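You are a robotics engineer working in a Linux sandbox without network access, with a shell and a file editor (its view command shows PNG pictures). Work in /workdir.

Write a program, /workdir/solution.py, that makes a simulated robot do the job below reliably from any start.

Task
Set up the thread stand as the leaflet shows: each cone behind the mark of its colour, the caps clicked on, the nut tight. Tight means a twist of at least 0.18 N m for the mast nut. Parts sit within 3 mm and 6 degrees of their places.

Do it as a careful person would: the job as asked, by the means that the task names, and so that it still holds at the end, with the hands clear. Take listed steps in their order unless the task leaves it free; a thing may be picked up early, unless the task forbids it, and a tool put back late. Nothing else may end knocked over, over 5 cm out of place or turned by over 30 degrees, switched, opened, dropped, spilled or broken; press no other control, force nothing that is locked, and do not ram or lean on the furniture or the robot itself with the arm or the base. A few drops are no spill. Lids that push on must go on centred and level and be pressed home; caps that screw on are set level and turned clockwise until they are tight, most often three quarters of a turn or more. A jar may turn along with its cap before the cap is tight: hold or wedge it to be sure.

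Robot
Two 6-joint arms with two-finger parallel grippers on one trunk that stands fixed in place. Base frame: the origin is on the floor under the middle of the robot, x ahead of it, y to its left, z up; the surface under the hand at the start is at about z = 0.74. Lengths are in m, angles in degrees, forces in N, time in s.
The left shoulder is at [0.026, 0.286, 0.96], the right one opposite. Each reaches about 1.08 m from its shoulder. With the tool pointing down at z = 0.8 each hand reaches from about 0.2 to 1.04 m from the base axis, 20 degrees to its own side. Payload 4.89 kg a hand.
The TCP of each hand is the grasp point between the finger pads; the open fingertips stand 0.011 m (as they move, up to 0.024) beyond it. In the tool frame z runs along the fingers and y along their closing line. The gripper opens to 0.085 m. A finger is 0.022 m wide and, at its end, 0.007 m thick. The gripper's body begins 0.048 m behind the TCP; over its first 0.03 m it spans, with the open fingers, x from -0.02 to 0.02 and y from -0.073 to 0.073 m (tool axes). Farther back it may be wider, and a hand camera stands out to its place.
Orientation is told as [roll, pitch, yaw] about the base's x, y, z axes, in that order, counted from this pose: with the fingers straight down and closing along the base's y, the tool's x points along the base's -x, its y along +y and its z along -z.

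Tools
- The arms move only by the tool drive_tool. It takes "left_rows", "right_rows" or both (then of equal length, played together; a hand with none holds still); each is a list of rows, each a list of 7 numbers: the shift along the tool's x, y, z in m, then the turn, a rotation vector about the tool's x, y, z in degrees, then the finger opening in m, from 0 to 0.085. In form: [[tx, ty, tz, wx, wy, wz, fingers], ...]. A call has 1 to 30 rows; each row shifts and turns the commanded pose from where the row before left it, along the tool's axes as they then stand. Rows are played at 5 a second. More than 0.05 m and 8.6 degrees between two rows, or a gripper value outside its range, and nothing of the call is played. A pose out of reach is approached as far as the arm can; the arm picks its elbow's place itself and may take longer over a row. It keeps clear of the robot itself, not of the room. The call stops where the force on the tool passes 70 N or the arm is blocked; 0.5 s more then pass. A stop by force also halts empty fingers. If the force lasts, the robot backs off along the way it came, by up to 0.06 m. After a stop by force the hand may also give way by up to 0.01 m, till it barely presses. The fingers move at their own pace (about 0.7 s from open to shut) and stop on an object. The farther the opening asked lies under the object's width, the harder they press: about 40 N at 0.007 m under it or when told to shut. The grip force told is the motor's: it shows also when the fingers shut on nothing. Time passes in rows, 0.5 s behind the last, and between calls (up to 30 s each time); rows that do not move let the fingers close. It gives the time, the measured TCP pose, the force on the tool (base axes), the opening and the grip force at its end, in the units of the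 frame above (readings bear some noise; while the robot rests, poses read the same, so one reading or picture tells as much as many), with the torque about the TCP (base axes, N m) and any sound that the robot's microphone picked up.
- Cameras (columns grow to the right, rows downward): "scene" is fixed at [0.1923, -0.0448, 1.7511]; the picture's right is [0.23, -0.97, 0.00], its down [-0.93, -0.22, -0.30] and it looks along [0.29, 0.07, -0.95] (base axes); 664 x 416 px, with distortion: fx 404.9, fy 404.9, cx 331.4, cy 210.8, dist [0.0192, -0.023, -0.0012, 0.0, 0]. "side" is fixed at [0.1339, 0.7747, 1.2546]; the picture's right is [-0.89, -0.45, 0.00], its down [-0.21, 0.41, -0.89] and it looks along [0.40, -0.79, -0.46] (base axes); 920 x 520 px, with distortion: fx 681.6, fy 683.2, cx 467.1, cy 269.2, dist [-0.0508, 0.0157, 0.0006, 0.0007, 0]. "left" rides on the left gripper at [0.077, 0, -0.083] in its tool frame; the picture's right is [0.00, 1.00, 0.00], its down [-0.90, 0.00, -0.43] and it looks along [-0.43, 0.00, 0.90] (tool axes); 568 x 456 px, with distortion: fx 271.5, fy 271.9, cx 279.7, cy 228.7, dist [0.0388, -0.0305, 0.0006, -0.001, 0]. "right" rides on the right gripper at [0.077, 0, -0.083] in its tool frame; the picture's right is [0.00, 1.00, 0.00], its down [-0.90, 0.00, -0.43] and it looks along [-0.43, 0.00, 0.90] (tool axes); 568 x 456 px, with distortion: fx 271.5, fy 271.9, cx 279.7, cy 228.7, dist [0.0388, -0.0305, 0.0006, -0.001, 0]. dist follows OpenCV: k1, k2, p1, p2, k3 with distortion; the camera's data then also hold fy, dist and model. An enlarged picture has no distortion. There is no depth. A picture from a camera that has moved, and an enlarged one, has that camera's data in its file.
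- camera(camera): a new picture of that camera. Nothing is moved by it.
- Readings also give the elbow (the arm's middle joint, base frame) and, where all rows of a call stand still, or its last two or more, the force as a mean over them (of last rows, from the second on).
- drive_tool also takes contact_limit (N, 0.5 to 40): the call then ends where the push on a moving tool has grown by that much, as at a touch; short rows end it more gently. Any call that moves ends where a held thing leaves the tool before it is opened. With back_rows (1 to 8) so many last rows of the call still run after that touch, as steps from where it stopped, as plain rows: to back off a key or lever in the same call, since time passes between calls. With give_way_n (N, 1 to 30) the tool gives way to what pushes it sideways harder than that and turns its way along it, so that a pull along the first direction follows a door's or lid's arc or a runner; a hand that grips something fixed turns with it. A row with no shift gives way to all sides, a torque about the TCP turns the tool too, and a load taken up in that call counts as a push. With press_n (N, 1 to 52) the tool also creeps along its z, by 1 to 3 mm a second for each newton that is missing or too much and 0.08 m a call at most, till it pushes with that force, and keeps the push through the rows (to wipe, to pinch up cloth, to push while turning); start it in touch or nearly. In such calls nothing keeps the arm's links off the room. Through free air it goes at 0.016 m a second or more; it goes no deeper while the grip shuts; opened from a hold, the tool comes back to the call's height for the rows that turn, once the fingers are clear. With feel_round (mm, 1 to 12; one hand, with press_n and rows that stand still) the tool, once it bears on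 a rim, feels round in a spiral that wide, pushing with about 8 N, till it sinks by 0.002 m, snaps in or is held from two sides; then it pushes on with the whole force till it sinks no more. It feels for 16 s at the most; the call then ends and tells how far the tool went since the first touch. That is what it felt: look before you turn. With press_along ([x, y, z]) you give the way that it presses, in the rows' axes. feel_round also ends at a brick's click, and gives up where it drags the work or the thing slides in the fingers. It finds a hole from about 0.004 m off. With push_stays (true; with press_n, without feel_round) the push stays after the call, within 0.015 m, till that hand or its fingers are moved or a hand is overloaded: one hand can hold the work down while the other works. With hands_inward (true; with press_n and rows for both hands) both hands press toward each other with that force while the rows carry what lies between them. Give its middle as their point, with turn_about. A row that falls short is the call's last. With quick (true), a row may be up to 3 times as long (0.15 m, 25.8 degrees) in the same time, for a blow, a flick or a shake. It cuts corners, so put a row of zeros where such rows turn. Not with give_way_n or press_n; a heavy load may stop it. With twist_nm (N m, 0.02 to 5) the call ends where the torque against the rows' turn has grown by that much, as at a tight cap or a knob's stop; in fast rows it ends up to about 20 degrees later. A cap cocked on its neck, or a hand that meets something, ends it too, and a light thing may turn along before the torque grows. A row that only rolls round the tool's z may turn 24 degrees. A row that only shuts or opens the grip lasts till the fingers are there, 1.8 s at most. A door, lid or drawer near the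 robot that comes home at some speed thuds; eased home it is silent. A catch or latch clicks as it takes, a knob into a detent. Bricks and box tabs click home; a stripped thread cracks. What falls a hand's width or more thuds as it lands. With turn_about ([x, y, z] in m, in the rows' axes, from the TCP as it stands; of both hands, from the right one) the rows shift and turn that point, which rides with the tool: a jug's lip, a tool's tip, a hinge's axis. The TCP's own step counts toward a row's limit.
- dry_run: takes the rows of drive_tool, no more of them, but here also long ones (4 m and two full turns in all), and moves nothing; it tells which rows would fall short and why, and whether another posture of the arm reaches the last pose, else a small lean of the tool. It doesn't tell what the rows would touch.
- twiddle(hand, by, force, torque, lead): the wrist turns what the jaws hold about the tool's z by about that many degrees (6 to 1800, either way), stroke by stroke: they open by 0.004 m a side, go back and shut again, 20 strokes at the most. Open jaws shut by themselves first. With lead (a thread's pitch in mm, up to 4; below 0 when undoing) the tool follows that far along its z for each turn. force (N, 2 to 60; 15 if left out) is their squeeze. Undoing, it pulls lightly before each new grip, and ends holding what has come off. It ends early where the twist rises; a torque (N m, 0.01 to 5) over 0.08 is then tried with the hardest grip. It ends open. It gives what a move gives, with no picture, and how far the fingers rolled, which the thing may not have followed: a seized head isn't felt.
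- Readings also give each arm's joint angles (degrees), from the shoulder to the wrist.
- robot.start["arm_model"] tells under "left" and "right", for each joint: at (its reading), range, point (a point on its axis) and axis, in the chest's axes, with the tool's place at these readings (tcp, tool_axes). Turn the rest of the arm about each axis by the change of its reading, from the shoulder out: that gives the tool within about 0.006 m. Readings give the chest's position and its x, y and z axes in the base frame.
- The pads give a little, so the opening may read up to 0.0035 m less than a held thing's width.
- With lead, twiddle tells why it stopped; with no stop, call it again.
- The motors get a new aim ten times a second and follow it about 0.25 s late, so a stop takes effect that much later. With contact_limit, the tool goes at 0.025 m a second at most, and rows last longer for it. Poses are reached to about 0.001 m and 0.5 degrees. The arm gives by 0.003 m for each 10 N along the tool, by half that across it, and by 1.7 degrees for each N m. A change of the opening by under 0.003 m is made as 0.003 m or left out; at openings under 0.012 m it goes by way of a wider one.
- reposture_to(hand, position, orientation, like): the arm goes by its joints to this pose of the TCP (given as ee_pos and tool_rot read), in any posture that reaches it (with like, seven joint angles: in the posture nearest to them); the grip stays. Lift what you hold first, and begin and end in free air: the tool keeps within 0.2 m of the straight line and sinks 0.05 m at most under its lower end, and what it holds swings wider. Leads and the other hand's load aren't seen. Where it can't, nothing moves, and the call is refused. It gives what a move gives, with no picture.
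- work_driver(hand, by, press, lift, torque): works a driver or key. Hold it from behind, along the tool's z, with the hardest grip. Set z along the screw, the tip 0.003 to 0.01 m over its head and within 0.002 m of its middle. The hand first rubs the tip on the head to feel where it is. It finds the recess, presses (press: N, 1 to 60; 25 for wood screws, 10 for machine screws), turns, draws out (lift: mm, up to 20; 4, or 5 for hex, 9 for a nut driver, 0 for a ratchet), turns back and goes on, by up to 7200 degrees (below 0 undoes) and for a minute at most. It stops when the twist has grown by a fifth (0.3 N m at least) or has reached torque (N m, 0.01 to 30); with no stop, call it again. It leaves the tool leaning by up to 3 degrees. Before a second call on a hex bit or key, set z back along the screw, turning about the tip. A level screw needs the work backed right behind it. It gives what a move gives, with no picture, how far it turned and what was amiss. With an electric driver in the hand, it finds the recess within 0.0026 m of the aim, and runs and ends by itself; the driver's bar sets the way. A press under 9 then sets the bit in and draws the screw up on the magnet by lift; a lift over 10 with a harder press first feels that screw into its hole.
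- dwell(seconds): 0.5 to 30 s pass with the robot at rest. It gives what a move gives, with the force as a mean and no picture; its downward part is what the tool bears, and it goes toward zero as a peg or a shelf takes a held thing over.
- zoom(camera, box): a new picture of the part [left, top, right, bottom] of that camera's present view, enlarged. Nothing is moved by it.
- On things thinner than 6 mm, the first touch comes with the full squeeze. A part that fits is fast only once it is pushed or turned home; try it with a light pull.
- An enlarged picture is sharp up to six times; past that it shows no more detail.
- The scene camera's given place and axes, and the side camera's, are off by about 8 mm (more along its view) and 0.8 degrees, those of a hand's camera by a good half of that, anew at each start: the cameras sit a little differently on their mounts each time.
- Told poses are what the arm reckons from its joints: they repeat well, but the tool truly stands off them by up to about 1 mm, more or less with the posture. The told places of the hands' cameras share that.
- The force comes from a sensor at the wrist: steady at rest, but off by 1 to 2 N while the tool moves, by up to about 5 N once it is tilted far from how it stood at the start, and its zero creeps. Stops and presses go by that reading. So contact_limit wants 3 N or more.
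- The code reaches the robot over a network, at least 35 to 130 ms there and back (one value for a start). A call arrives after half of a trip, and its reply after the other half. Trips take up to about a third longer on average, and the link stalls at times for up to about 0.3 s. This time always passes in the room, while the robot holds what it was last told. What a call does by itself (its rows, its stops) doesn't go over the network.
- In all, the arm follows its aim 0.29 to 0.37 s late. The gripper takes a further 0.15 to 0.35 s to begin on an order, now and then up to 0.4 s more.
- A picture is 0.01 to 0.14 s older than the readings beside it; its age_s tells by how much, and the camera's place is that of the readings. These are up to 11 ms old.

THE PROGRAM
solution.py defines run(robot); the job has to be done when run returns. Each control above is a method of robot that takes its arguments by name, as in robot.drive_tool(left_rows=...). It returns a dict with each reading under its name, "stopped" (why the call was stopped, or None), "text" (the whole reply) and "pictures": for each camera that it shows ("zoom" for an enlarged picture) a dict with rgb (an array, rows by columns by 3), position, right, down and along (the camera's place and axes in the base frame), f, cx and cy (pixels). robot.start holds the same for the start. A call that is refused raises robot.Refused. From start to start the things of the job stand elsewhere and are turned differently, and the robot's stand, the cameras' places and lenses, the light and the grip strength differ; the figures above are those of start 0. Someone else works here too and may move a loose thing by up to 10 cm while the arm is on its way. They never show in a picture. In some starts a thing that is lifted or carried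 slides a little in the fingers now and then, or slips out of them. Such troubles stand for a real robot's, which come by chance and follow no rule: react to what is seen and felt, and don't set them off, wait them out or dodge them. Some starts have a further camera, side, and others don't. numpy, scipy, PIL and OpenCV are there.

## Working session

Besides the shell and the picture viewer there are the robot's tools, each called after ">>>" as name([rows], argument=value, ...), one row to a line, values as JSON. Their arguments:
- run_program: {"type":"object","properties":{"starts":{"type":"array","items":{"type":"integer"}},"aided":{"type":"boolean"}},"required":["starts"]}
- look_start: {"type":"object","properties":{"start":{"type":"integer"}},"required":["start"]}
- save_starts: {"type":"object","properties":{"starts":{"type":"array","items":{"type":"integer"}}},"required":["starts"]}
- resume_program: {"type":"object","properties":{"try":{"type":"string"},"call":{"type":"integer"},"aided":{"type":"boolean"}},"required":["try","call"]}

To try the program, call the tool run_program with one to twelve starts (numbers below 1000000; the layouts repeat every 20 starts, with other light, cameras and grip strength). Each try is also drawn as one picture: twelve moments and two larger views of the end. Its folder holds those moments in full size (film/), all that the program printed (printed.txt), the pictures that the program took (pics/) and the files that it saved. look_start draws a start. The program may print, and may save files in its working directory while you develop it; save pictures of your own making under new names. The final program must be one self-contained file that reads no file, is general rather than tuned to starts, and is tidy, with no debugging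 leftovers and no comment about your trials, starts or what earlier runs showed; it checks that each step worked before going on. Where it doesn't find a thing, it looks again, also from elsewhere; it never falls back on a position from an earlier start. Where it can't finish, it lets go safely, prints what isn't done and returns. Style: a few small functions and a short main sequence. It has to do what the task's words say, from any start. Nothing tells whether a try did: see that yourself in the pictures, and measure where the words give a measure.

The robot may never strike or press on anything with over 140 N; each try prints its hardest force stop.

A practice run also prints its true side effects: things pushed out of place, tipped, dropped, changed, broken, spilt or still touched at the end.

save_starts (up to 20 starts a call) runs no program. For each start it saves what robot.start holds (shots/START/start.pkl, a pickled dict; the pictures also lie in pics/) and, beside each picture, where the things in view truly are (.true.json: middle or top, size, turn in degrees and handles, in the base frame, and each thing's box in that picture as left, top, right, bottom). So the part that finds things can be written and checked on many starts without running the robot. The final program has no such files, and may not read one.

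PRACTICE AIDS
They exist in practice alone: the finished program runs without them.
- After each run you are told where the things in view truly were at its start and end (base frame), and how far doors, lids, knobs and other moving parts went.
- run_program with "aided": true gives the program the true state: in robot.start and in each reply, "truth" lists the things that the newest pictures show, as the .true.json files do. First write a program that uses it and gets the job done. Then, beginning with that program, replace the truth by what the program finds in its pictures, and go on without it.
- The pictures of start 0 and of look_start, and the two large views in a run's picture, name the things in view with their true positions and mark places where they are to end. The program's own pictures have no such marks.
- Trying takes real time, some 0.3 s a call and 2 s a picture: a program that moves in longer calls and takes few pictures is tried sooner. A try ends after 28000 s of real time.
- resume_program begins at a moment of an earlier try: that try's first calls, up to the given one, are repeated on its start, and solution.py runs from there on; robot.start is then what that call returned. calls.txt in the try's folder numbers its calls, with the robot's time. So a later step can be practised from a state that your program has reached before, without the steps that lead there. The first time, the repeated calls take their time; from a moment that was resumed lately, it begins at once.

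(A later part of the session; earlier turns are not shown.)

View /workdir/runs/002_start0/z0.png

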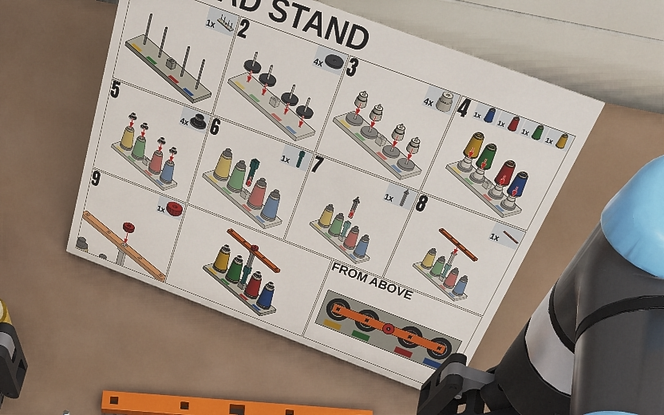

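View /workdir/runs/002_start0/z5.png

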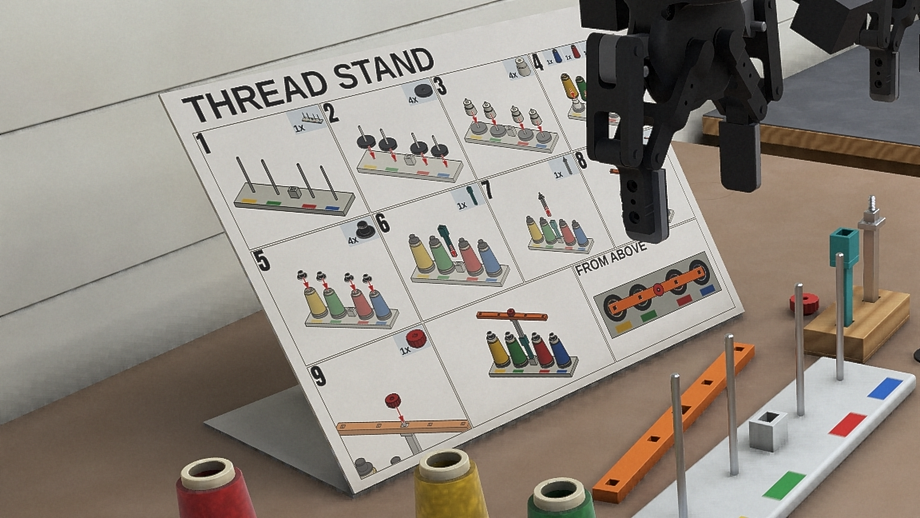

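View /workdir/runs/002_start0/z7.png

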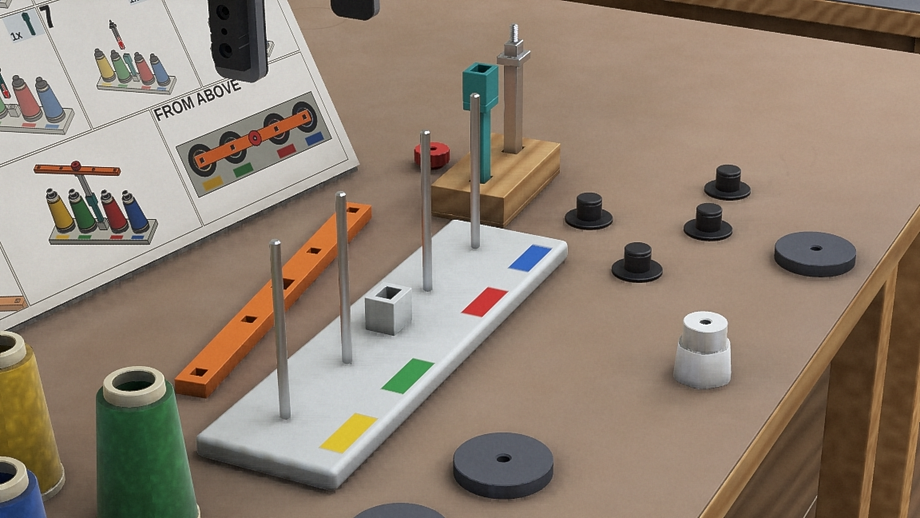

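View /workdir/runs/002_start0/film.png

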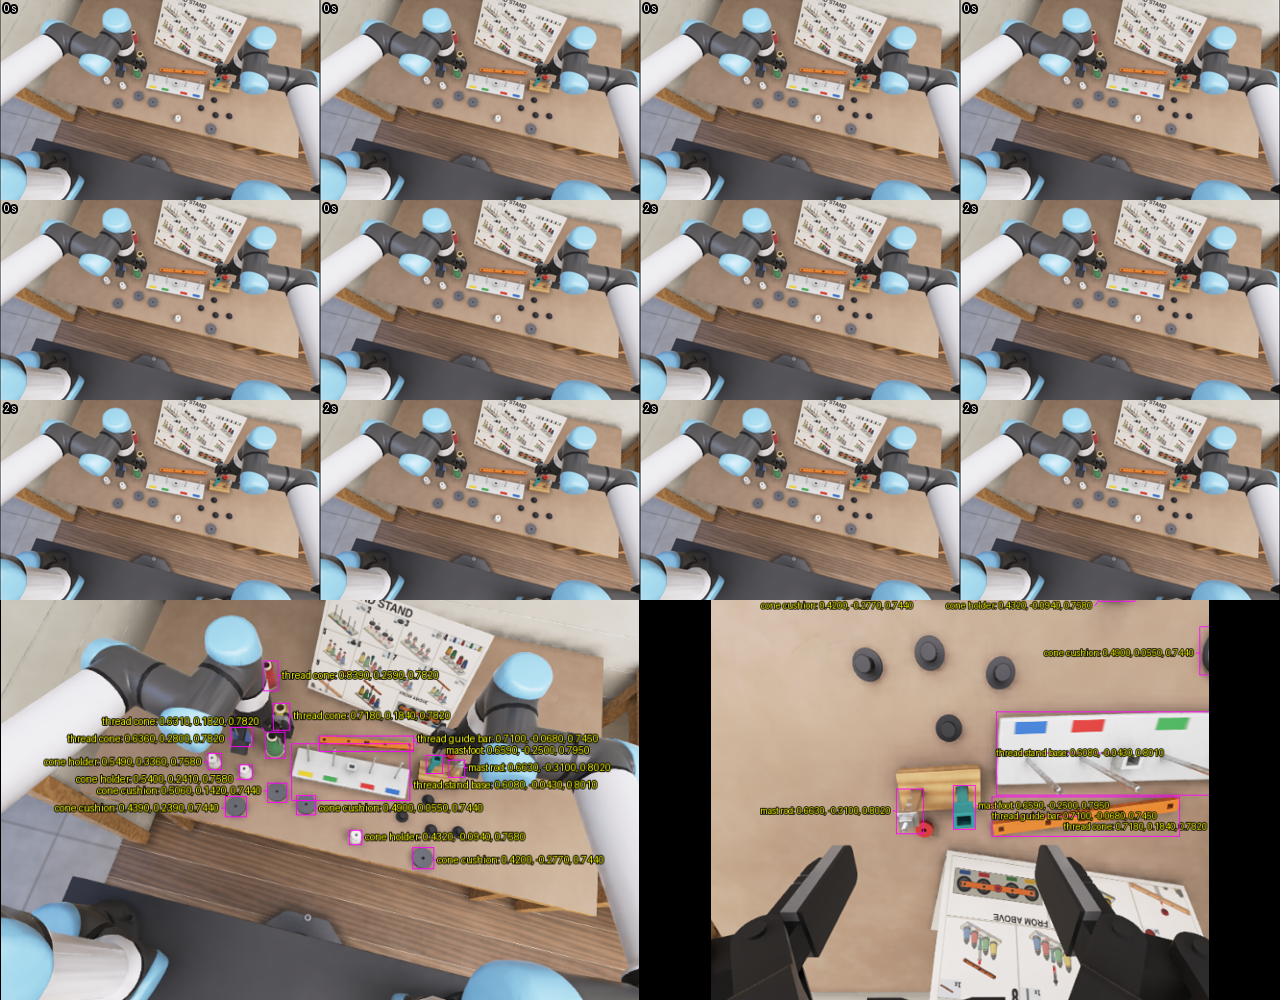

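```bash
cd /workdir; mkdir -p tmp; cat > tmp/mont.py <<'EOF'
import pickle, numpy as np, json
from PIL import Image
S=[pickle.load(open(f'shots/{i}/start.pkl','rb')) for i in range(20)]
for i,s in enumerate(S):
    print(i, list(s['pictures']), s['left_ee_pos'], s['right_ee_pos'], s['left_tool_rot'], s['right_tool_rot'], s['chest position'])
    for c,p in s['pictures'].items():
        print('    ',c,p['rgb'].shape,{k:(np.round(v,3).tolist() if not isinstance(v,str) else v) for k,v in p.items() if k in('position','along','f','dist')})
for k in range(0,20,6):
    ims=[S[i]['pictures']['scene']['rgb'] for i in range(k,min(20,k+6))]
    H=max(i.shape[0] for i in ims);W=max(i.shape[1] for i in ims)
    M=np.zeros((H*3,W*2,3),np.uint8)
    for j,im in enumerate(ims):
        M[(j//2)*H:(j//2)*H+im.shape[0],(j%2)*W:(j%2)*W+im.shape[1]]=im
    Image.fromarray(M).save(f'tmp/m{k}.png')
EOF
python3 tmp/mont.py
```

```text
0 ['scene', 'right', 'left', 'side'] [0.5373, 0.1605, 1.0168] [0.6082, -0.2634, 0.9812] [-0.1, -0.1, 0.0] [0.0, 0.0, 0.0] [-0.0001, -0.0001, 0.9599]
     scene (416, 664, 3) {'position': [0.192, -0.045, 1.751], 'along': [0.293, 0.07, -0.954], 'f': 404.9, 'dist': [0.019, -0.023, -0.001, 0.0, 0.0]}
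     right (456, 568, 3) {'position': [0.53, -0.264, 1.065], 'along': [0.43, 0.002, -0.903], 'f': 271.5, 'dist': [0.039, -0.03, 0.001, -0.001, 0.0]}
     left (456, 568, 3) {'position': [0.459, 0.161, 1.099], 'along': [0.432, 0.001, -0.902], 'f': 271.5, 'dist': [0.039, -0.03, 0.001, -0.001, 0.0]}
     side (520, 920, 3) {'position': [0.134, 0.775, 1.255], 'along': [0.402, -0.793, -0.458], 'f': 681.6, 'dist': [-0.051, 0.016, 0.001, 0.001, 0.0]}
1 ['scene', 'right', 'left', 'side'] [0.6383, 0.4498, 1.0665] [0.5317, -0.1785, 1.07] [0.0, 0.0, 0.0] [0.0, 0.0, 0.0] [-0.0, -0.0001, 0.9599]
     scene (416, 664, 3) {'position': [0.299, 0.109, 1.794], 'along': [0.209, 0.044, -0.977], 'f': 360.6, 'dist': [0.019, -0.023, -0.001, 0.0, 0.0]}
     right (456, 568, 3) {'position': [0.454, -0.179, 1.153], 'along': [0.429, -0.0, -0.903], 'f': 271.5, 'dist': [0.039, -0.03, 0.001, -0.001, 0.0]}
     left (456, 568, 3) {'position': [0.56, 0.45, 1.149], 'along': [0.429, -0.0, -0.903], 'f': 271.5, 'dist': [0.039, -0.03, 0.001, -0.001, 0.0]}
     side (520, 920, 3) {'position': [0.288, -0.74, 1.243], 'along': [0.214, 0.855, -0.473], 'f': 593.4, 'dist': [-0.051, 0.016, 0.001, 0.001, 0.0]}
2 ['scene', 'right', 'left', 'side'] [0.5896, 0.3709, 1.0291] [0.5545, -0.0868, 1.0472] [0.0, 0.0, 0.0] [-0.1, -0.1, 0.1] [-0.0002, 0.0, 0.96]
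     scene (416, 664, 3) {'position': [0.174, 0.019, 1.746], 'along': [0.222, 0.127, -0.967], 'f': 384.4, 'dist': [0.019, -0.023, -0.001, 0.0, 0.0]}
     right (456, 568, 3) {'position': [0.478, -0.086, 1.131], 'along': [0.433, -0.003, -0.901], 'f': 271.5, 'dist': [0.039, -0.03, 0.001, -0.001, 0.0]}
     left (456, 568, 3) {'position': [0.514, 0.372, 1.112], 'along': [0.432, -0.001, -0.902], 'f': 271.5, 'dist': [0.039, -0.03, 0.001, -0.001, 0.0]}
     side (520, 920, 3) {'position': [0.188, 0.878, 1.17], 'along': [0.289, -0.869, -0.401], 'f': 593.5, 'dist': [-0.051, 0.016, 0.001, 0.001, 0.0]}
3 ['scene', 'right', 'left', 'side'] [0.5455, 0.1317, 1.0729] [0.5313, -0.3111, 1.0477] [0.0, -0.1, 0.0] [0.0, 0.0, 0.0] [-0.0001, -0.0, 0.9599]
     scene (416, 664, 3) {'position': [0.181, 0.016, 1.772], 'along': [0.246, -0.176, -0.953], 'f': 456.0, 'dist': [0.019, -0.023, -0.001, 0.0, 0.0]}
     right (456, 568, 3) {'position': [0.455, -0.311, 1.132], 'along': [0.431, 0.001, -0.902], 'f': 271.5, 'dist': [0.039, -0.03, 0.001, -0.001, 0.0]}
     left (456, 568, 3) {'position': [0.47, 0.13, 1.153], 'along': [0.432, 0.0, -0.902], 'f': 271.5, 'dist': [0.039, -0.03, 0.001, -0.001, 0.0]}
     side (520, 920, 3) {'position': [0.096, -0.874, 1.166], 'along': [0.414, 0.82, -0.394], 'f': 582.6, 'dist': [-0.051, 0.016, 0.001, 0.001, 0.0]}
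4 ['scene', 'right', 'left', 'side'] [0.604, 0.42, 1.0313] [0.5425, -0.141, 1.0351] [0.0, 0.0, 0.0] [0.0, 0.0, 0.0] [-0.0, -0.0001, 0.9601]
     scene (416, 664, 3) {'position': [0.197, 0.116, 1.772], 'along': [0.33, -0.03, -0.944], 'f': 508.4, 'dist': [0.019, -0.023, -0.001, 0.0, 0.0]}
     right (456, 568, 3) {'position': [0.466, -0.142, 1.119], 'along': [0.43, -0.001, -0.903], 'f': 271.5, 'dist': [0.039, -0.03, 0.001, -0.001, 0.0]}
     left (456, 568, 3) {'position': [0.528, 0.419, 1.114], 'along': [0.431, -0.0, -0.903], 'f': 271.5, 'dist': [0.039, -0.03, 0.001, -0.001, 0.0]}
     side (520, 920, 3) {'position': [0.112, -0.721, 1.12], 'along': [0.434, 0.838, -0.33], 'f': 621.7, 'dist': [-0.051, 0.016, 0.001, 0.001, 0.0]}
5 ['scene', 'right', 'left', 'side'] [0.6756, 0.3966, 1.0812] [0.6559, -0.2293, 1.0527] [0.0, 0.0, 0.0] [0.0, 0.0, -0.1] [-0.0001, -0.0001, 0.96]
     scene (416, 664, 3) {'position': [0.215, 0.101, 1.74], 'along': [0.27, 0.011, -0.963], 'f': 400.3, 'dist': [0.019, -0.023, -0.001, 0.0, 0.0]}
     right (456, 568, 3) {'position': [0.58, -0.228, 1.136], 'along': [0.431, -0.001, -0.902], 'f': 271.5, 'dist': [0.039, -0.03, 0.001, -0.001, 0.0]}
     left (456, 568, 3) {'position': [0.6, 0.397, 1.164], 'along': [0.43, 0.0, -0.903], 'f': 271.5, 'dist': [0.039, -0.03, 0.001, -0.001, 0.0]}
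     side (520, 920, 3) {'position': [0.207, -0.718, 1.053], 'along': [0.305, 0.919, -0.248], 'f': 634.2, 'dist': [-0.051, 0.016, 0.001, 0.001, 0.0]}
6 ['scene', 'right', 'left', 'side'] [0.579, 0.1828, 1.0063] [0.5046, -0.2441, 1.0732] [0.0, 0.1, 0.0] [0.0, 0.0, 0.0] [-0.0, -0.0001, 0.9599]
     scene (416, 664, 3) {'position': [0.309, -0.014, 1.828], 'along': [0.073, -0.023, -0.997], 'f': 424.2, 'dist': [0.019, -0.023, -0.001, 0.0, 0.0]}
     right (456, 568, 3) {'position': [0.429, -0.244, 1.157], 'along': [0.429, -0.0, -0.903], 'f': 271.5, 'dist': [0.039, -0.03, 0.001, -0.001, 0.0]}
     left (456, 568, 3) {'position': [0.503, 0.182, 1.089], 'along': [0.428, 0.0, -0.904], 'f': 271.5, 'dist': [0.039, -0.03, 0.001, -0.001, 0.0]}
     side (520, 920, 3) {'position': [0.232, -0.92, 1.216], 'along': [0.206, 0.869, -0.45], 'f': 584.7, 'dist': [-0.051, 0.016, 0.001, 0.001, 0.0]}
7 ['scene', 'right', 'left', 'side'] [0.6899, 0.2804, 1.024] [0.622, -0.2974, 1.001] [0.0, 0.0, 0.0] [0.0, 0.0, 0.0] [0.0002, 0.0002, 0.9598]
     scene (416, 664, 3) {'position': [0.169, 0.027, 1.772], 'along': [0.299, -0.019, -0.954], 'f': 466.1, 'dist': [0.019, -0.023, -0.001, 0.0, 0.0]}
     right (456, 568, 3) {'position': [0.546, -0.296, 1.085], 'along': [0.43, 0.0, -0.903], 'f': 271.5, 'dist': [0.039, -0.03, 0.001, -0.001, 0.0]}
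     left (456, 568, 3) {'position': [0.614, 0.28, 1.107], 'along': [0.431, 0.0, -0.902], 'f': 271.5, 'dist': [0.039, -0.03, 0.001, -0.001, 0.0]}
     side (520, 920, 3) {'position': [0.065, 0.774, 1.174], 'along': [0.512, -0.783, -0.352], 'f': 681.6, 'dist': [-0.051, 0.016, 0.001, 0.001, 0.0]}
8 ['scene', 'right', 'left', 'side'] [0.524, 0.1993, 1.0673] [0.6231, -0.2981, 1.0064] [0.0, 0.0, 0.1] [0.0, 0.0, 0.1] [0.0001, -0.0001, 0.96]
     scene (416, 664, 3) {'position': [0.194, -0.07, 1.776], 'along': [0.333, 0.054, -0.942], 'f': 554.5, 'dist': [0.019, -0.023, -0.001, 0.0, 0.0]}
     right (456, 568, 3) {'position': [0.547, -0.297, 1.09], 'along': [0.43, 0.0, -0.903], 'f': 271.5, 'dist': [0.039, -0.03, 0.001, -0.001, 0.0]}
     left (456, 568, 3) {'position': [0.448, 0.2, 1.15], 'along': [0.43, -0.0, -0.903], 'f': 271.5, 'dist': [0.039, -0.03, 0.001, -0.001, 0.0]}
     side (520, 920, 3) {'position': [-0.019, -1.531, 1.3], 'along': [0.342, 0.898, -0.276], 'f': 681.6, 'dist': [-0.051, 0.016, 0.001, 0.001, 0.0]}
9 ['scene', 'right', 'left', 'side'] [0.5493, 0.1122, 1.0156] [0.4373, -0.4178, 1.0839] [0.0, -0.1, 0.0] [0.0, 0.0, 0.1] [-0.0, -0.0001, 0.9598]
     scene (416, 664, 3) {'position': [0.276, -0.225, 1.814], 'along': [0.144, 0.059, -0.988], 'f': 431.2, 'dist': [0.019, -0.023, -0.001, 0.0, 0.0]}
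     right (456, 568, 3) {'position': [0.359, -0.418, 1.168], 'along': [0.429, 0.0, -0.903], 'f': 271.5, 'dist': [0.039, -0.03, 0.001, -0.001, 0.0]}
     left (456, 568, 3) {'position': [0.471, 0.113, 1.098], 'along': [0.431, 0.001, -0.902], 'f': 271.5, 'dist': [0.039, -0.03, 0.001, -0.001, 0.0]}
     side (520, 920, 3) {'position': [0.168, -1.329, 1.2], 'along': [0.261, 0.926, -0.271], 'f': 681.6, 'dist': [-0.051, 0.016, 0.001, 0.001, 0.0]}
10 ['scene', 'right', 'left', 'side'] [0.5614, 0.3117, 1.054] [0.5972, -0.2606, 1.0099] [0.0, 0.0, 0.0] [-0.1, 0.0, 0.1] [0.0001, -0.0, 0.9599]
     scene (416, 664, 3) {'position': [0.134, 0.112, 1.781], 'along': [0.385, -0.106, -0.917], 'f': 554.5, 'dist': [0.019, -0.023, -0.001, 0.0, 0.0]}
     right (456, 568, 3) {'position': [0.521, -0.26, 1.093], 'along': [0.43, -0.002, -0.903], 'f': 271.5, 'dist': [0.039, -0.03, 0.001, -0.001, 0.0]}
     left (456, 568, 3) {'position': [0.485, 0.311, 1.137], 'along': [0.43, -0.002, -0.903], 'f': 271.5, 'dist': [0.039, -0.03, 0.001, -0.001, 0.0]}
     side (520, 920, 3) {'position': [0.204, -0.864, 1.204], 'along': [0.312, 0.86, -0.405], 'f': 641.1, 'dist': [-0.051, 0.016, 0.001, 0.001, 0.0]}
11 ['scene', 'right', 'left', 'side'] [0.6148, 0.2991, 0.9862] [0.5853, -0.2688, 0.9798] [0.0, -0.1, -0.1] [0.0, 0.0, 0.0] [0.0001, 0.0001, 0.96]
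     scene (416, 664, 3) {'position': [0.179, 0.056, 1.737], 'along': [0.317, -0.009, -0.948], 'f': 435.3, 'dist': [0.019, -0.023, -0.001, 0.0, 0.0]}
     right (456, 568, 3) {'position': [0.507, -0.268, 1.063], 'along': [0.43, 0.0, -0.903], 'f': 271.5, 'dist': [0.039, -0.03, 0.001, -0.001, 0.0]}
     left (456, 568, 3) {'position': [0.537, 0.301, 1.069], 'along': [0.431, -0.0, -0.902], 'f': 271.5, 'dist': [0.039, -0.03, 0.001, -0.001, 0.0]}
     side (520, 920, 3) {'position': [0.038, -1.076, 1.099], 'along': [0.431, 0.882, -0.193], 'f': 681.6, 'dist': [-0.051, 0.016, 0.001, 0.001, 0.0]}
12 ['scene', 'right', 'left', 'side'] [0.6841, 0.2913, 1.0119] [0.6122, -0.1873, 1.0664] [0.0, 0.0, 0.0] [0.0, 0.0, 0.0] [-0.0, 0.0, 0.96]
     scene (416, 664, 3) {'position': [0.279, 0.007, 1.804], 'along': [0.246, -0.024, -0.969], 'f': 430.6, 'dist': [0.019, -0.023, -0.001, 0.0, 0.0]}
     right (456, 568, 3) {'position': [0.534, -0.187, 1.15], 'along': [0.429, -0.0, -0.903], 'f': 271.5, 'dist': [0.039, -0.03, 0.001, -0.001, 0.0]}
     left (456, 568, 3) {'position': [0.606, 0.293, 1.095], 'along': [0.429, -0.0, -0.903], 'f': 271.5, 'dist': [0.039, -0.03, 0.001, -0.001, 0.0]}
     side (520, 920, 3) {'position': [0.231, 0.75, 1.291], 'along': [0.328, -0.781, -0.531], 'f': 553.4, 'dist': [-0.051, 0.016, 0.001, 0.001, 0.0]}
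13 ['scene', 'right', 'left', 'side'] [0.545, 0.3503, 0.9871] [0.5381, -0.1568, 1.052] [0.0, 0.0, 0.0] [0.0, 0.0, 0.0] [0.0002, -0.0002, 0.96]
     scene (416, 664, 3) {'position': [0.307, 0.106, 1.755], 'along': [0.244, -0.019, -0.97], 'f': 441.9, 'dist': [0.019, -0.023, -0.001, 0.0, 0.0]}
     right (456, 568, 3) {'position': [0.461, -0.156, 1.136], 'along': [0.43, 0.001, -0.903], 'f': 271.5, 'dist': [0.039, -0.03, 0.001, -0.001, 0.0]}
     left (456, 568, 3) {'position': [0.469, 0.351, 1.07], 'along': [0.43, 0.001, -0.903], 'f': 271.5, 'dist': [0.039, -0.03, 0.001, -0.001, 0.0]}
     side (520, 920, 3) {'position': [0.301, -0.736, 1.222], 'along': [0.289, 0.851, -0.438], 'f': 629.1, 'dist': [-0.051, 0.016, 0.001, 0.001, 0.0]}
14 ['scene', 'right', 'left', 'side'] [0.6811, 0.3313, 1.0525] [0.5654, -0.2882, 1.0237] [0.0, 0.0, 0.0] [0.0, 0.0, 0.0] [0.0002, 0.0001, 0.96]
     scene (416, 664, 3) {'position': [0.311, -0.019, 1.879], 'along': [0.144, 0.011, -0.99], 'f': 454.2, 'dist': [0.019, -0.023, -0.001, 0.0, 0.0]}
     right (456, 568, 3) {'position': [0.488, -0.289, 1.107], 'along': [0.432, -0.001, -0.902], 'f': 271.5, 'dist': [0.039, -0.03, 0.001, -0.001, 0.0]}
     left (456, 568, 3) {'position': [0.603, 0.331, 1.135], 'along': [0.432, -0.001, -0.902], 'f': 271.5, 'dist': [0.039, -0.03, 0.001, -0.001, 0.0]}
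     side (520, 920, 3) {'position': [0.17, 0.874, 1.223], 'along': [0.427, -0.812, -0.399], 'f': 681.6, 'dist': [-0.051, 0.016, 0.001, 0.001, 0.0]}
15 ['scene', 'right', 'left', 'side'] [0.6161, 0.2348, 1.0338] [0.5855, -0.2287, 1.0137] [0.0, 0.1, -0.1] [0.0, 0.0, 0.0] [0.0001, 0.0, 0.96]
     scene (416, 664, 3) {'position': [0.239, 0.053, 1.734], 'along': [0.35, -0.146, -0.926], 'f': 513.5, 'dist': [0.019, -0.023, -0.001, 0.0, 0.0]}
     right (456, 568, 3) {'position': [0.51, -0.229, 1.098], 'along': [0.43, 0.001, -0.903], 'f': 271.5, 'dist': [0.039, -0.03, 0.001, -0.001, 0.0]}
     left (456, 568, 3) {'position': [0.541, 0.234, 1.117], 'along': [0.428, -0.001, -0.904], 'f': 271.5, 'dist': [0.039, -0.03, 0.001, -0.001, 0.0]}
     side (520, 920, 3) {'position': [0.017, 0.596, 1.156], 'along': [0.662, -0.66, -0.355], 'f': 653.8, 'dist': [-0.051, 0.016, 0.001, 0.001, 0.0]}
16 ['scene', 'right', 'left', 'side'] [0.535, 0.1675, 1.0589] [0.5499, -0.2757, 1.0225] [0.0, 0.0, 0.0] [0.0, 0.1, 0.1] [0.0001, 0.0001, 0.9601]
     scene (416, 664, 3) {'position': [0.138, -0.032, 1.776], 'along': [0.276, -0.027, -0.961], 'f': 445.3, 'dist': [0.019, -0.023, -0.001, 0.0, 0.0]}
     right (456, 568, 3) {'position': [0.472, -0.276, 1.106], 'along': [0.428, 0.001, -0.904], 'f': 271.5, 'dist': [0.039, -0.03, 0.001, -0.001, 0.0]}
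     left (456, 568, 3) {'position': [0.457, 0.168, 1.142], 'along': [0.431, -0.001, -0.902], 'f': 271.5, 'dist': [0.039, -0.03, 0.001, -0.001, 0.0]}
     side (520, 920, 3) {'position': [0.164, 0.729, 1.255], 'along': [0.296, -0.826, -0.479], 'f': 602.6, 'dist': [-0.051, 0.016, 0.001, 0.001, 0.0]}
17 ['scene', 'right', 'left', 'side'] [0.5489, 0.1136, 1.0059] [0.6132, -0.5256, 1.0123] [0.0, 0.0, 0.1] [-0.2, -0.1, 0.0] [-0.0, 0.0, 0.96]
     scene (416, 664, 3) {'position': [0.281, -0.36, 1.757], 'along': [0.194, 0.285, -0.939], 'f': 468.5, 'dist': [0.019, -0.023, -0.001, 0.0, 0.0]}
     right (456, 568, 3) {'position': [0.536, -0.525, 1.096], 'along': [0.431, -0.001, -0.902], 'f': 271.5, 'dist': [0.039, -0.03, 0.001, -0.001, 0.0]}
     left (456, 568, 3) {'position': [0.473, 0.114, 1.089], 'along': [0.429, 0.002, -0.903], 'f': 271.5, 'dist': [0.039, -0.03, 0.001, -0.001, 0.0]}
     side (520, 920, 3) {'position': [0.148, 0.644, 1.221], 'along': [0.37, -0.824, -0.428], 'f': 644.9, 'dist': [-0.051, 0.016, 0.001, 0.001, 0.0]}
18 ['scene', 'right', 'left', 'side'] [0.6227, 0.322, 1.021] [0.6297, -0.2306, 0.9919] [-0.1, 0.0, 0.0] [0.0, 0.0, 0.0] [-0.0001, -0.0002, 0.96]
     scene (416, 664, 3) {'position': [0.251, -0.036, 2.117], 'along': [0.207, 0.097, -0.974], 'f': 554.5, 'dist': [0.019, -0.023, -0.001, 0.0, 0.0]}
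     right (456, 568, 3) {'position': [0.554, -0.231, 1.076], 'along': [0.43, 0.0, -0.903], 'f': 271.5, 'dist': [0.039, -0.03, 0.001, -0.001, 0.0]}
     left (456, 568, 3) {'position': [0.547, 0.321, 1.104], 'along': [0.43, -0.001, -0.903], 'f': 271.5, 'dist': [0.039, -0.03, 0.001, -0.001, 0.0]}
     side (520, 920, 3) {'position': [0.284, -0.714, 1.062], 'along': [0.35, 0.9, -0.262], 'f': 631.5, 'dist': [-0.051, 0.016, 0.001, 0.001, 0.0]}
19 ['scene', 'right', 'left', 'side'] [0.6396, 0.3242, 1.0879] [0.6415, -0.2474, 1.0418] [0.0, -0.1, 0.0] [0.0, 0.0, 0.0] [0.0001, -0.0001, 0.96]
     scene (416, 664, 3) {'position': [0.106, -0.009, 1.828], 'along': [0.302, -0.005, -0.953], 'f': 504.1, 'dist': [0.019, -0.023, -0.001, 0.0, 0.0]}
     right (456, 568, 3) {'position': [0.565, -0.248, 1.125], 'along': [0.429, -0.001, -0.903], 'f': 271.5, 'dist': [0.039, -0.03, 0.001, -0.001, 0.0]}
     left (456, 568, 3) {'position': [0.562, 0.323, 1.171], 'along': [0.431, -0.002, -0.902], 'f': 271.5, 'dist': [0.039, -0.03, 0.001, -0.001, 0.0]}
     side (520, 920, 3) {'position': [0.097, -0.918, 1.113], 'along': [0.37, 0.88, -0.298], 'f': 678.7, 'dist': [-0.051, 0.016, 0.001, 0.001, 0.0]}
```

View /workdir/tmp/m0.png

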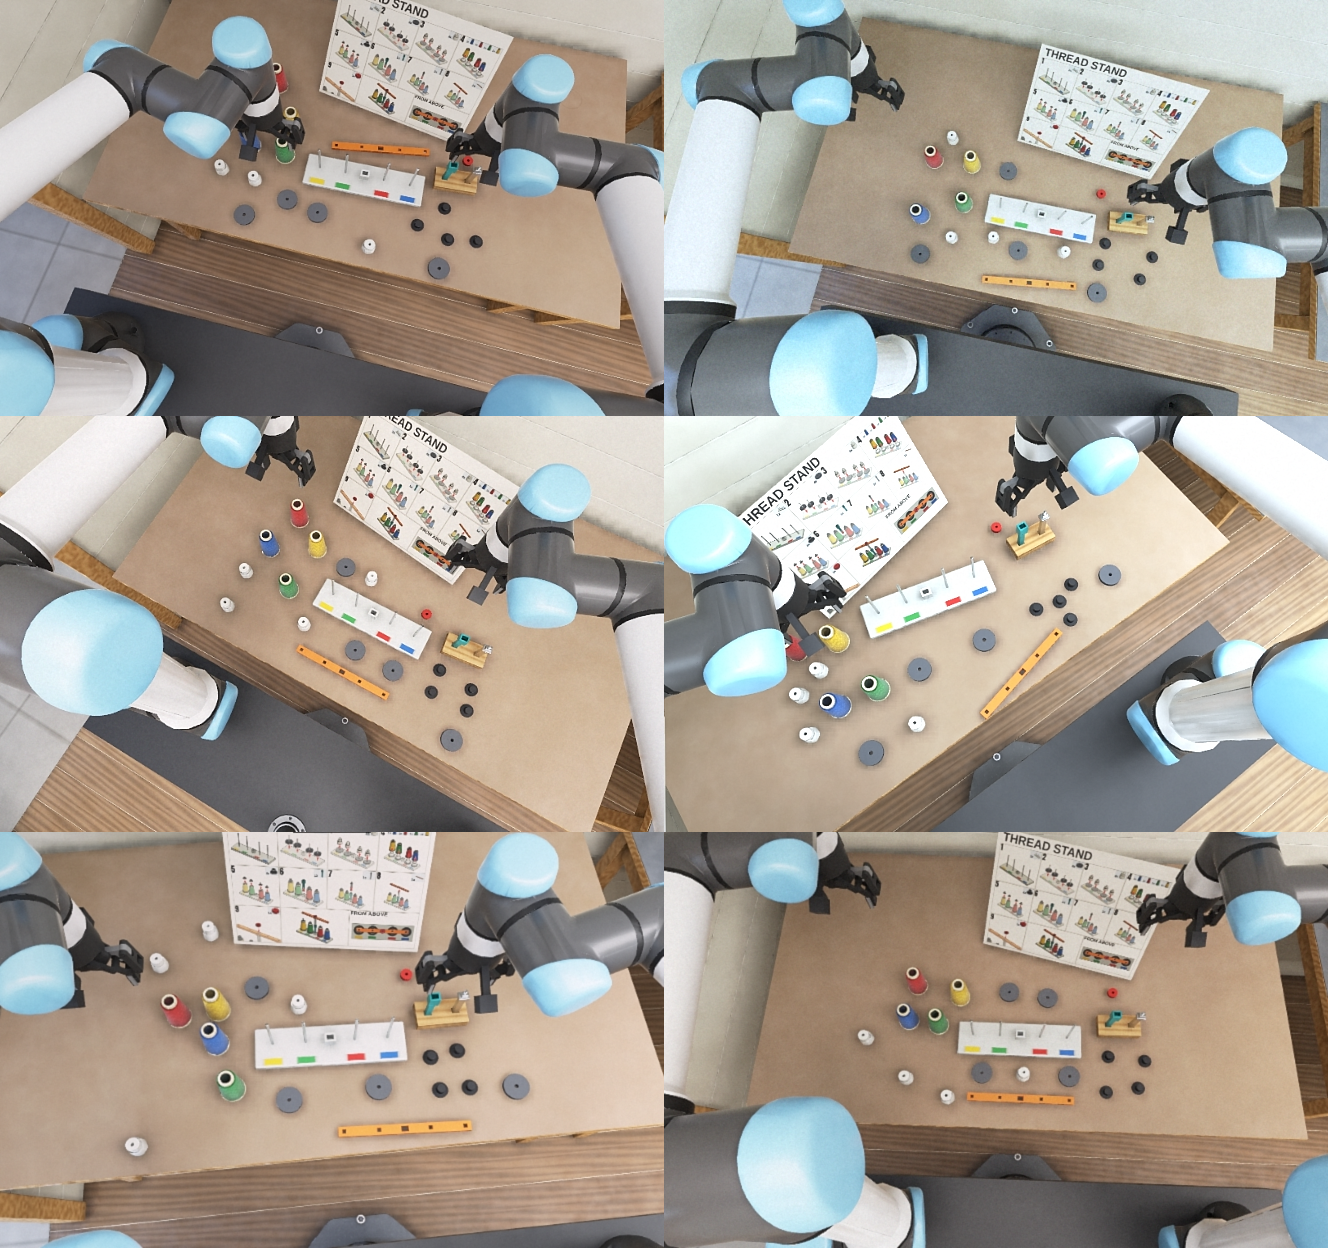

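View /workdir/tmp/m6.png

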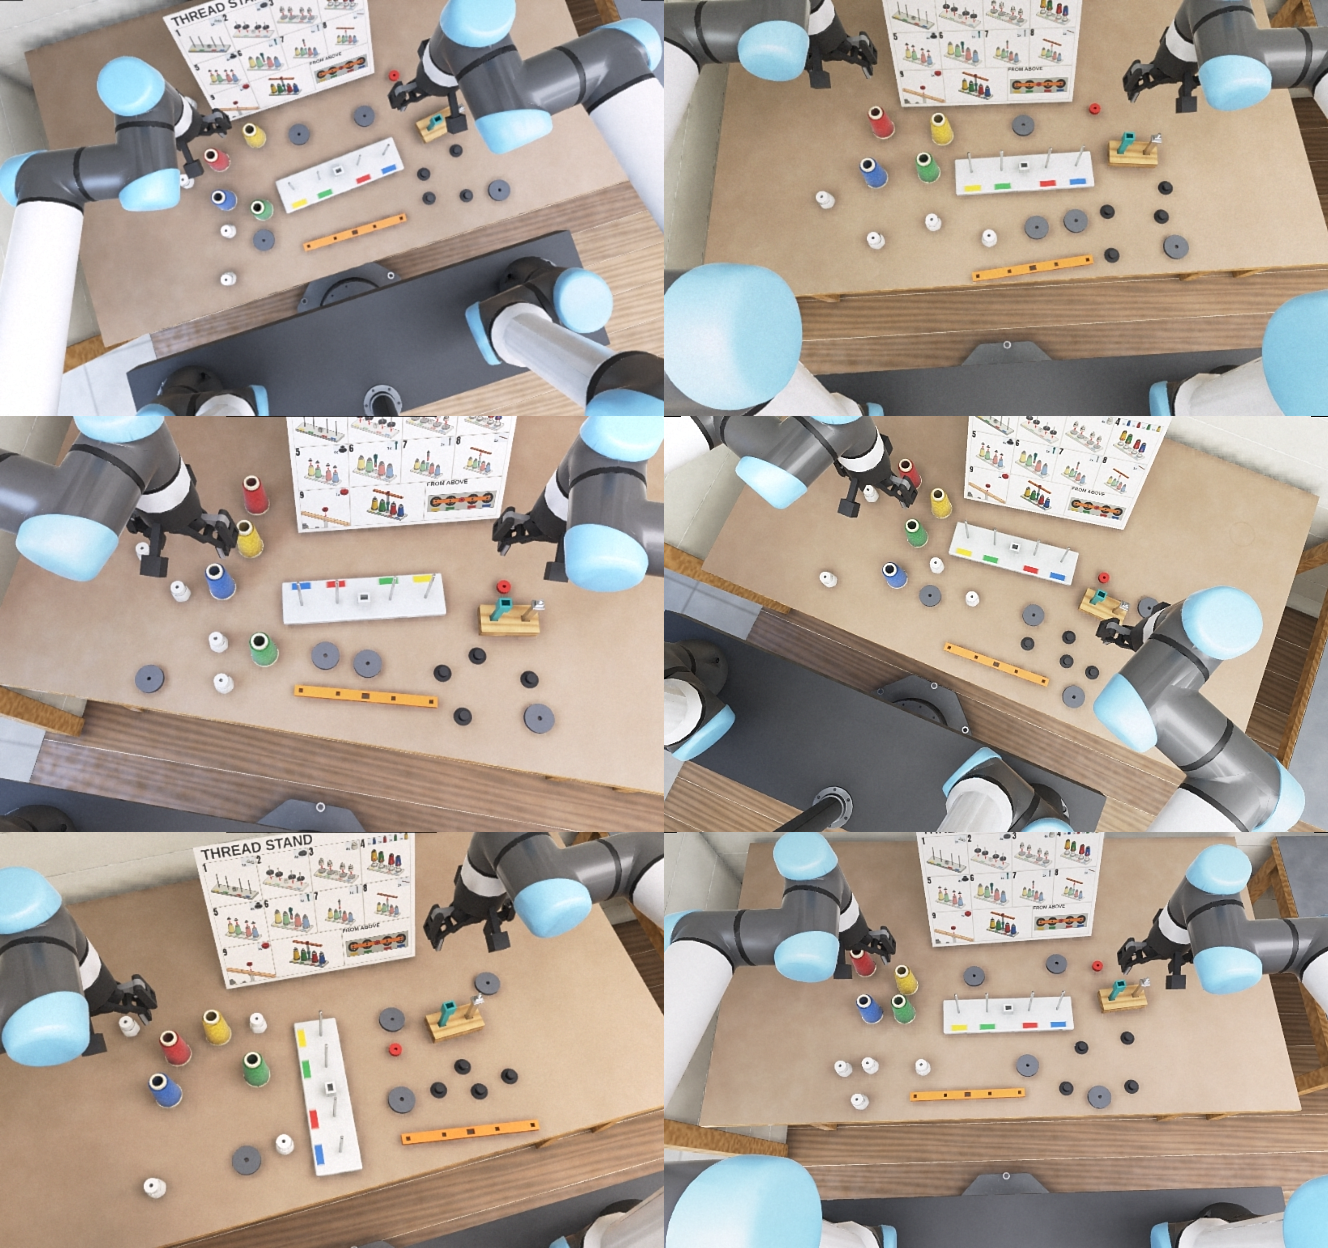

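View /workdir/tmp/m12.png

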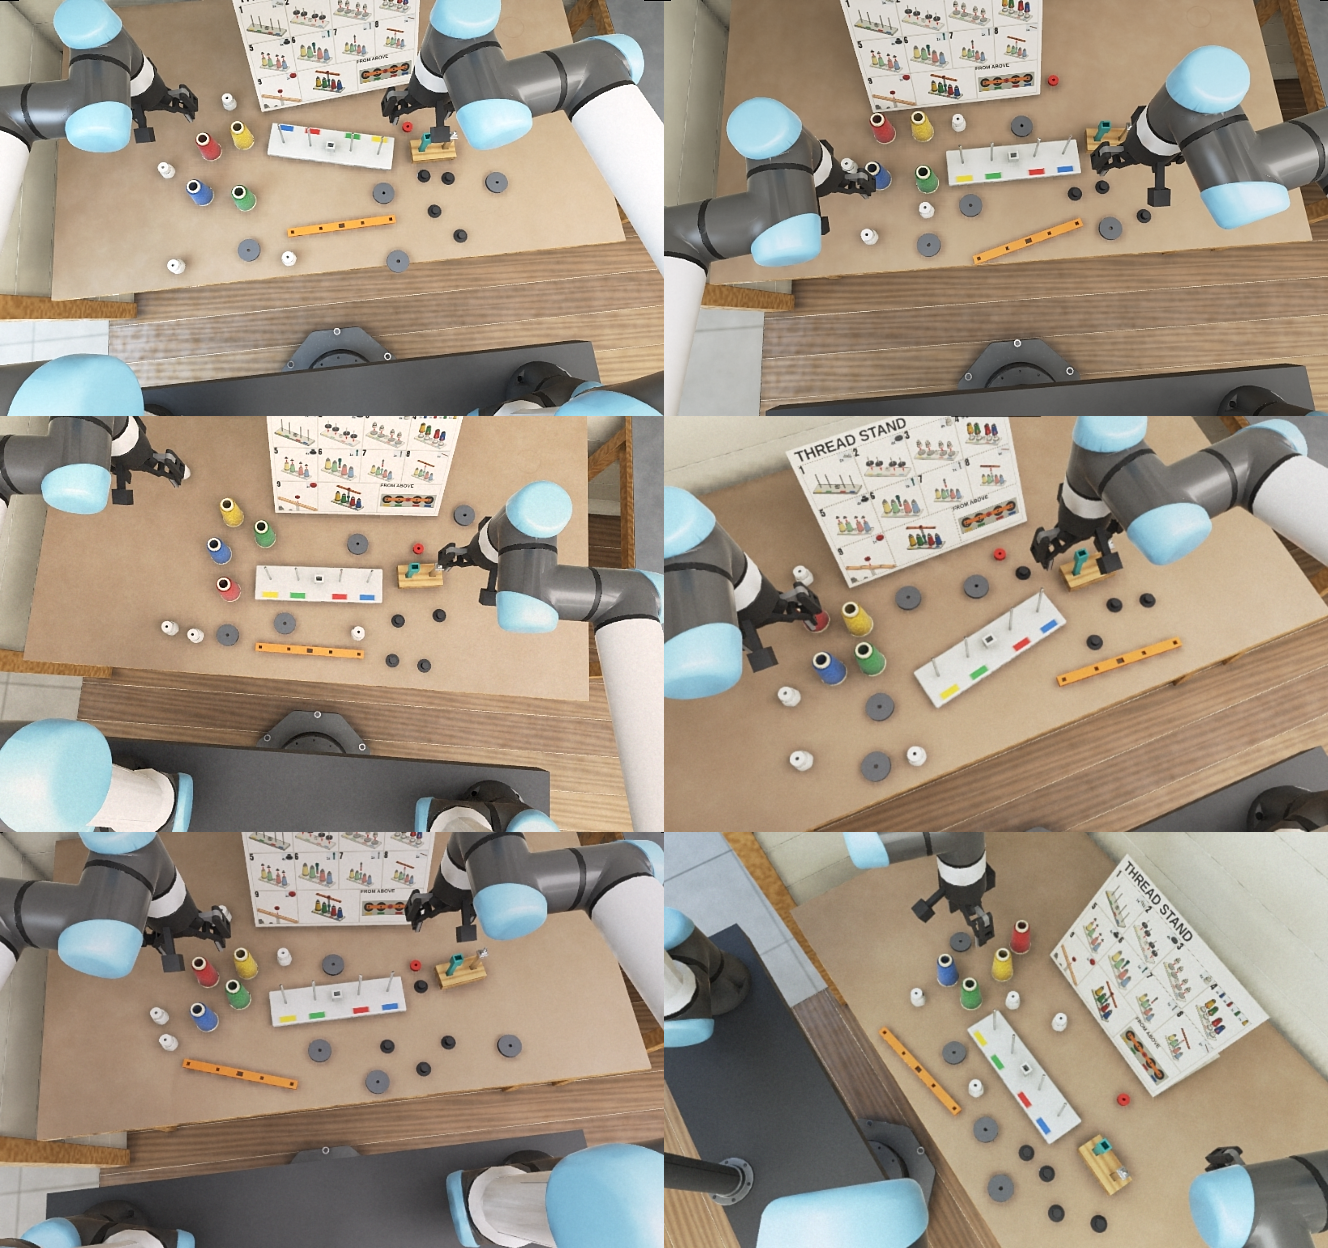

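```bash
cd /workdir; cat > tmp/tr.py <<'EOF'
import json,glob,numpy as np
allp={}
for i in range(20):
    T={}
    for f in glob.glob(f'shots/{i}/pics/*.true.json'):
        for t in json.load(open(f))['things']:
            T[(t['name'],tuple(t['centre']))]=t
    print(i,len(T),' | '.join(f"{t['name'].split()[-1]} {t['centre'][0]:.2f},{t['centre'][1]:.2f},{t['yaw']:.0f} z{t['foot_top_z'][0]}" for t in T.values() if t['name'] not in('thread cone','cone cushion','cone holder')))
    for t in T.values(): allp.setdefault(t['name'],[]).append(t['centre']+t['size'])
for k,v in allp.items():
    v=np.array(v);print(k,len(v),v.min(0),v.max(0))
EOF
python3 tmp/tr.py; python3 -c "
import cv2,scipy,numpy;print(cv2.__version__,scipy.__version__,numpy.__version__)"; pip list 2>/dev/null | head -50
```

```text
0 16 base 0.61,-0.04,-88 z0.74 | foot 0.66,-0.25,-86 z0.744 | rod 0.66,-0.31,-86 z0.744 | bar 0.71,-0.07,99 z0.74
1 16 base 0.52,0.02,-90 z0.74 | foot 0.56,-0.20,-85 z0.744 | rod 0.56,-0.26,-85 z0.744 | bar 0.33,0.02,-83 z0.74
2 16 base 0.47,0.07,-90 z0.74 | foot 0.51,-0.16,-85 z0.744 | rod 0.51,-0.21,-85 z0.744 | bar 0.30,0.07,-90 z0.74
3 16 base 0.60,-0.08,-104 z0.74 | foot 0.58,-0.34,-96 z0.744 | rod 0.57,-0.40,-96 z0.744 | bar 0.32,-0.15,-78 z0.74
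4 16 base 0.56,0.06,-92 z0.74 | foot 0.61,-0.15,-90 z0.744 | rod 0.61,-0.21,-90 z0.744 | bar 0.37,-0.07,87 z0.74
5 16 base 0.51,0.04,-90 z0.74 | foot 0.55,-0.19,-89 z0.744 | rod 0.55,-0.25,-89 z0.744 | bar 0.35,0.03,-90 z0.74
6 16 base 0.47,-0.07,-87 z0.74 | foot 0.51,-0.33,-82 z0.744 | rod 0.52,-0.39,-82 z0.744 | bar 0.31,-0.07,-91 z0.74
7 16 base 0.58,-0.06,-90 z0.74 | foot 0.61,-0.28,-96 z0.744 | rod 0.61,-0.34,-96 z0.744 | bar 0.36,-0.06,-85 z0.74
8 16 base 0.61,-0.05,103 z0.74 | foot 0.60,-0.30,-82 z0.744 | rod 0.61,-0.36,-82 z0.744 | bar 0.42,-0.08,94 z0.74
9 16 base 0.62,-0.14,-82 z0.74 | foot 0.58,-0.37,-92 z0.744 | rod 0.58,-0.43,-92 z0.744 | bar 0.34,-0.21,-87 z0.74
10 16 base 0.48,0.01,174 z0.74 | foot 0.55,-0.26,-88 z0.744 | rod 0.56,-0.32,-88 z0.744 | bar 0.33,-0.24,-99 z0.74
11 16 base 0.58,0.00,-89 z0.74 | foot 0.61,-0.26,-83 z0.744 | rod 0.62,-0.31,-83 z0.744 | bar 0.39,0.10,-89 z0.74
12 16 base 0.70,-0.03,77 z0.74 | foot 0.66,-0.26,-90 z0.744 | rod 0.66,-0.32,-90 z0.744 | bar 0.49,-0.04,-88 z0.74
13 16 base 0.67,0.01,-88 z0.74 | foot 0.71,-0.20,-94 z0.744 | rod 0.71,-0.26,-94 z0.744 | bar 0.48,-0.01,106 z0.74
14 16 base 0.57,0.01,-87 z0.74 | foot 0.61,-0.21,-83 z0.744 | rod 0.62,-0.27,-83 z0.744 | bar 0.41,0.02,-90 z0.74
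15 16 base 0.58,-0.08,-77 z0.74 | foot 0.66,-0.31,-90 z0.744 | rod 0.66,-0.37,-90 z0.744 | bar 0.45,-0.31,87 z0.74
16 16 base 0.53,-0.08,-90 z0.74 | foot 0.56,-0.35,-81 z0.744 | rod 0.57,-0.41,-81 z0.744 | bar 0.38,0.16,-108 z0.74
17 16 base 0.52,-0.13,-90 z0.74 | foot 0.55,-0.36,-92 z0.744 | rod 0.55,-0.42,-92 z0.744 | bar 0.34,0.01,-81 z0.74
18 16 base 0.63,0.06,-91 z0.74 | foot 0.66,-0.17,-93 z0.744 | rod 0.66,-0.23,-93 z0.744 | bar 0.48,0.04,-88 z0.74
19 16 base 0.47,-0.04,-95 z0.74 | foot 0.49,-0.28,-82 z0.744 | rod 0.50,-0.34,-82 z0.744 | bar 0.27,-0.09,-87 z0.74
thread stand base 20 [ 0.465 -0.144  0.801  0.32   0.088  0.122] [0.699 0.07  0.801 0.32  0.088 0.122]
cone cushion 80 [ 0.286 -0.51   0.744  0.054  0.054  0.009] [0.786 0.507 0.744 0.054 0.054 0.009]
cone holder 80 [ 0.28  -0.1    0.758  0.036  0.036  0.036] [0.876 0.461 0.758 0.036 0.036 0.036]
thread cone 80 [0.437 0.073 0.782 0.053 0.053 0.085] [0.839 0.418 0.782 0.053 0.053 0.085]
mast foot 20 [ 0.495 -0.373  0.795  0.022  0.018  0.102] [ 0.711 -0.153  0.795  0.022  0.018  0.102]
mast rod 20 [ 0.503 -0.433  0.802  0.022  0.018  0.116] [ 0.707 -0.213  0.802  0.022  0.018  0.116]
thread guide bar 20 [ 0.267 -0.312  0.745  0.268  0.02   0.01 ] [0.71  0.161 0.745 0.268 0.02  0.01 ]
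4.12.0 1.16.1 2.3.5
```

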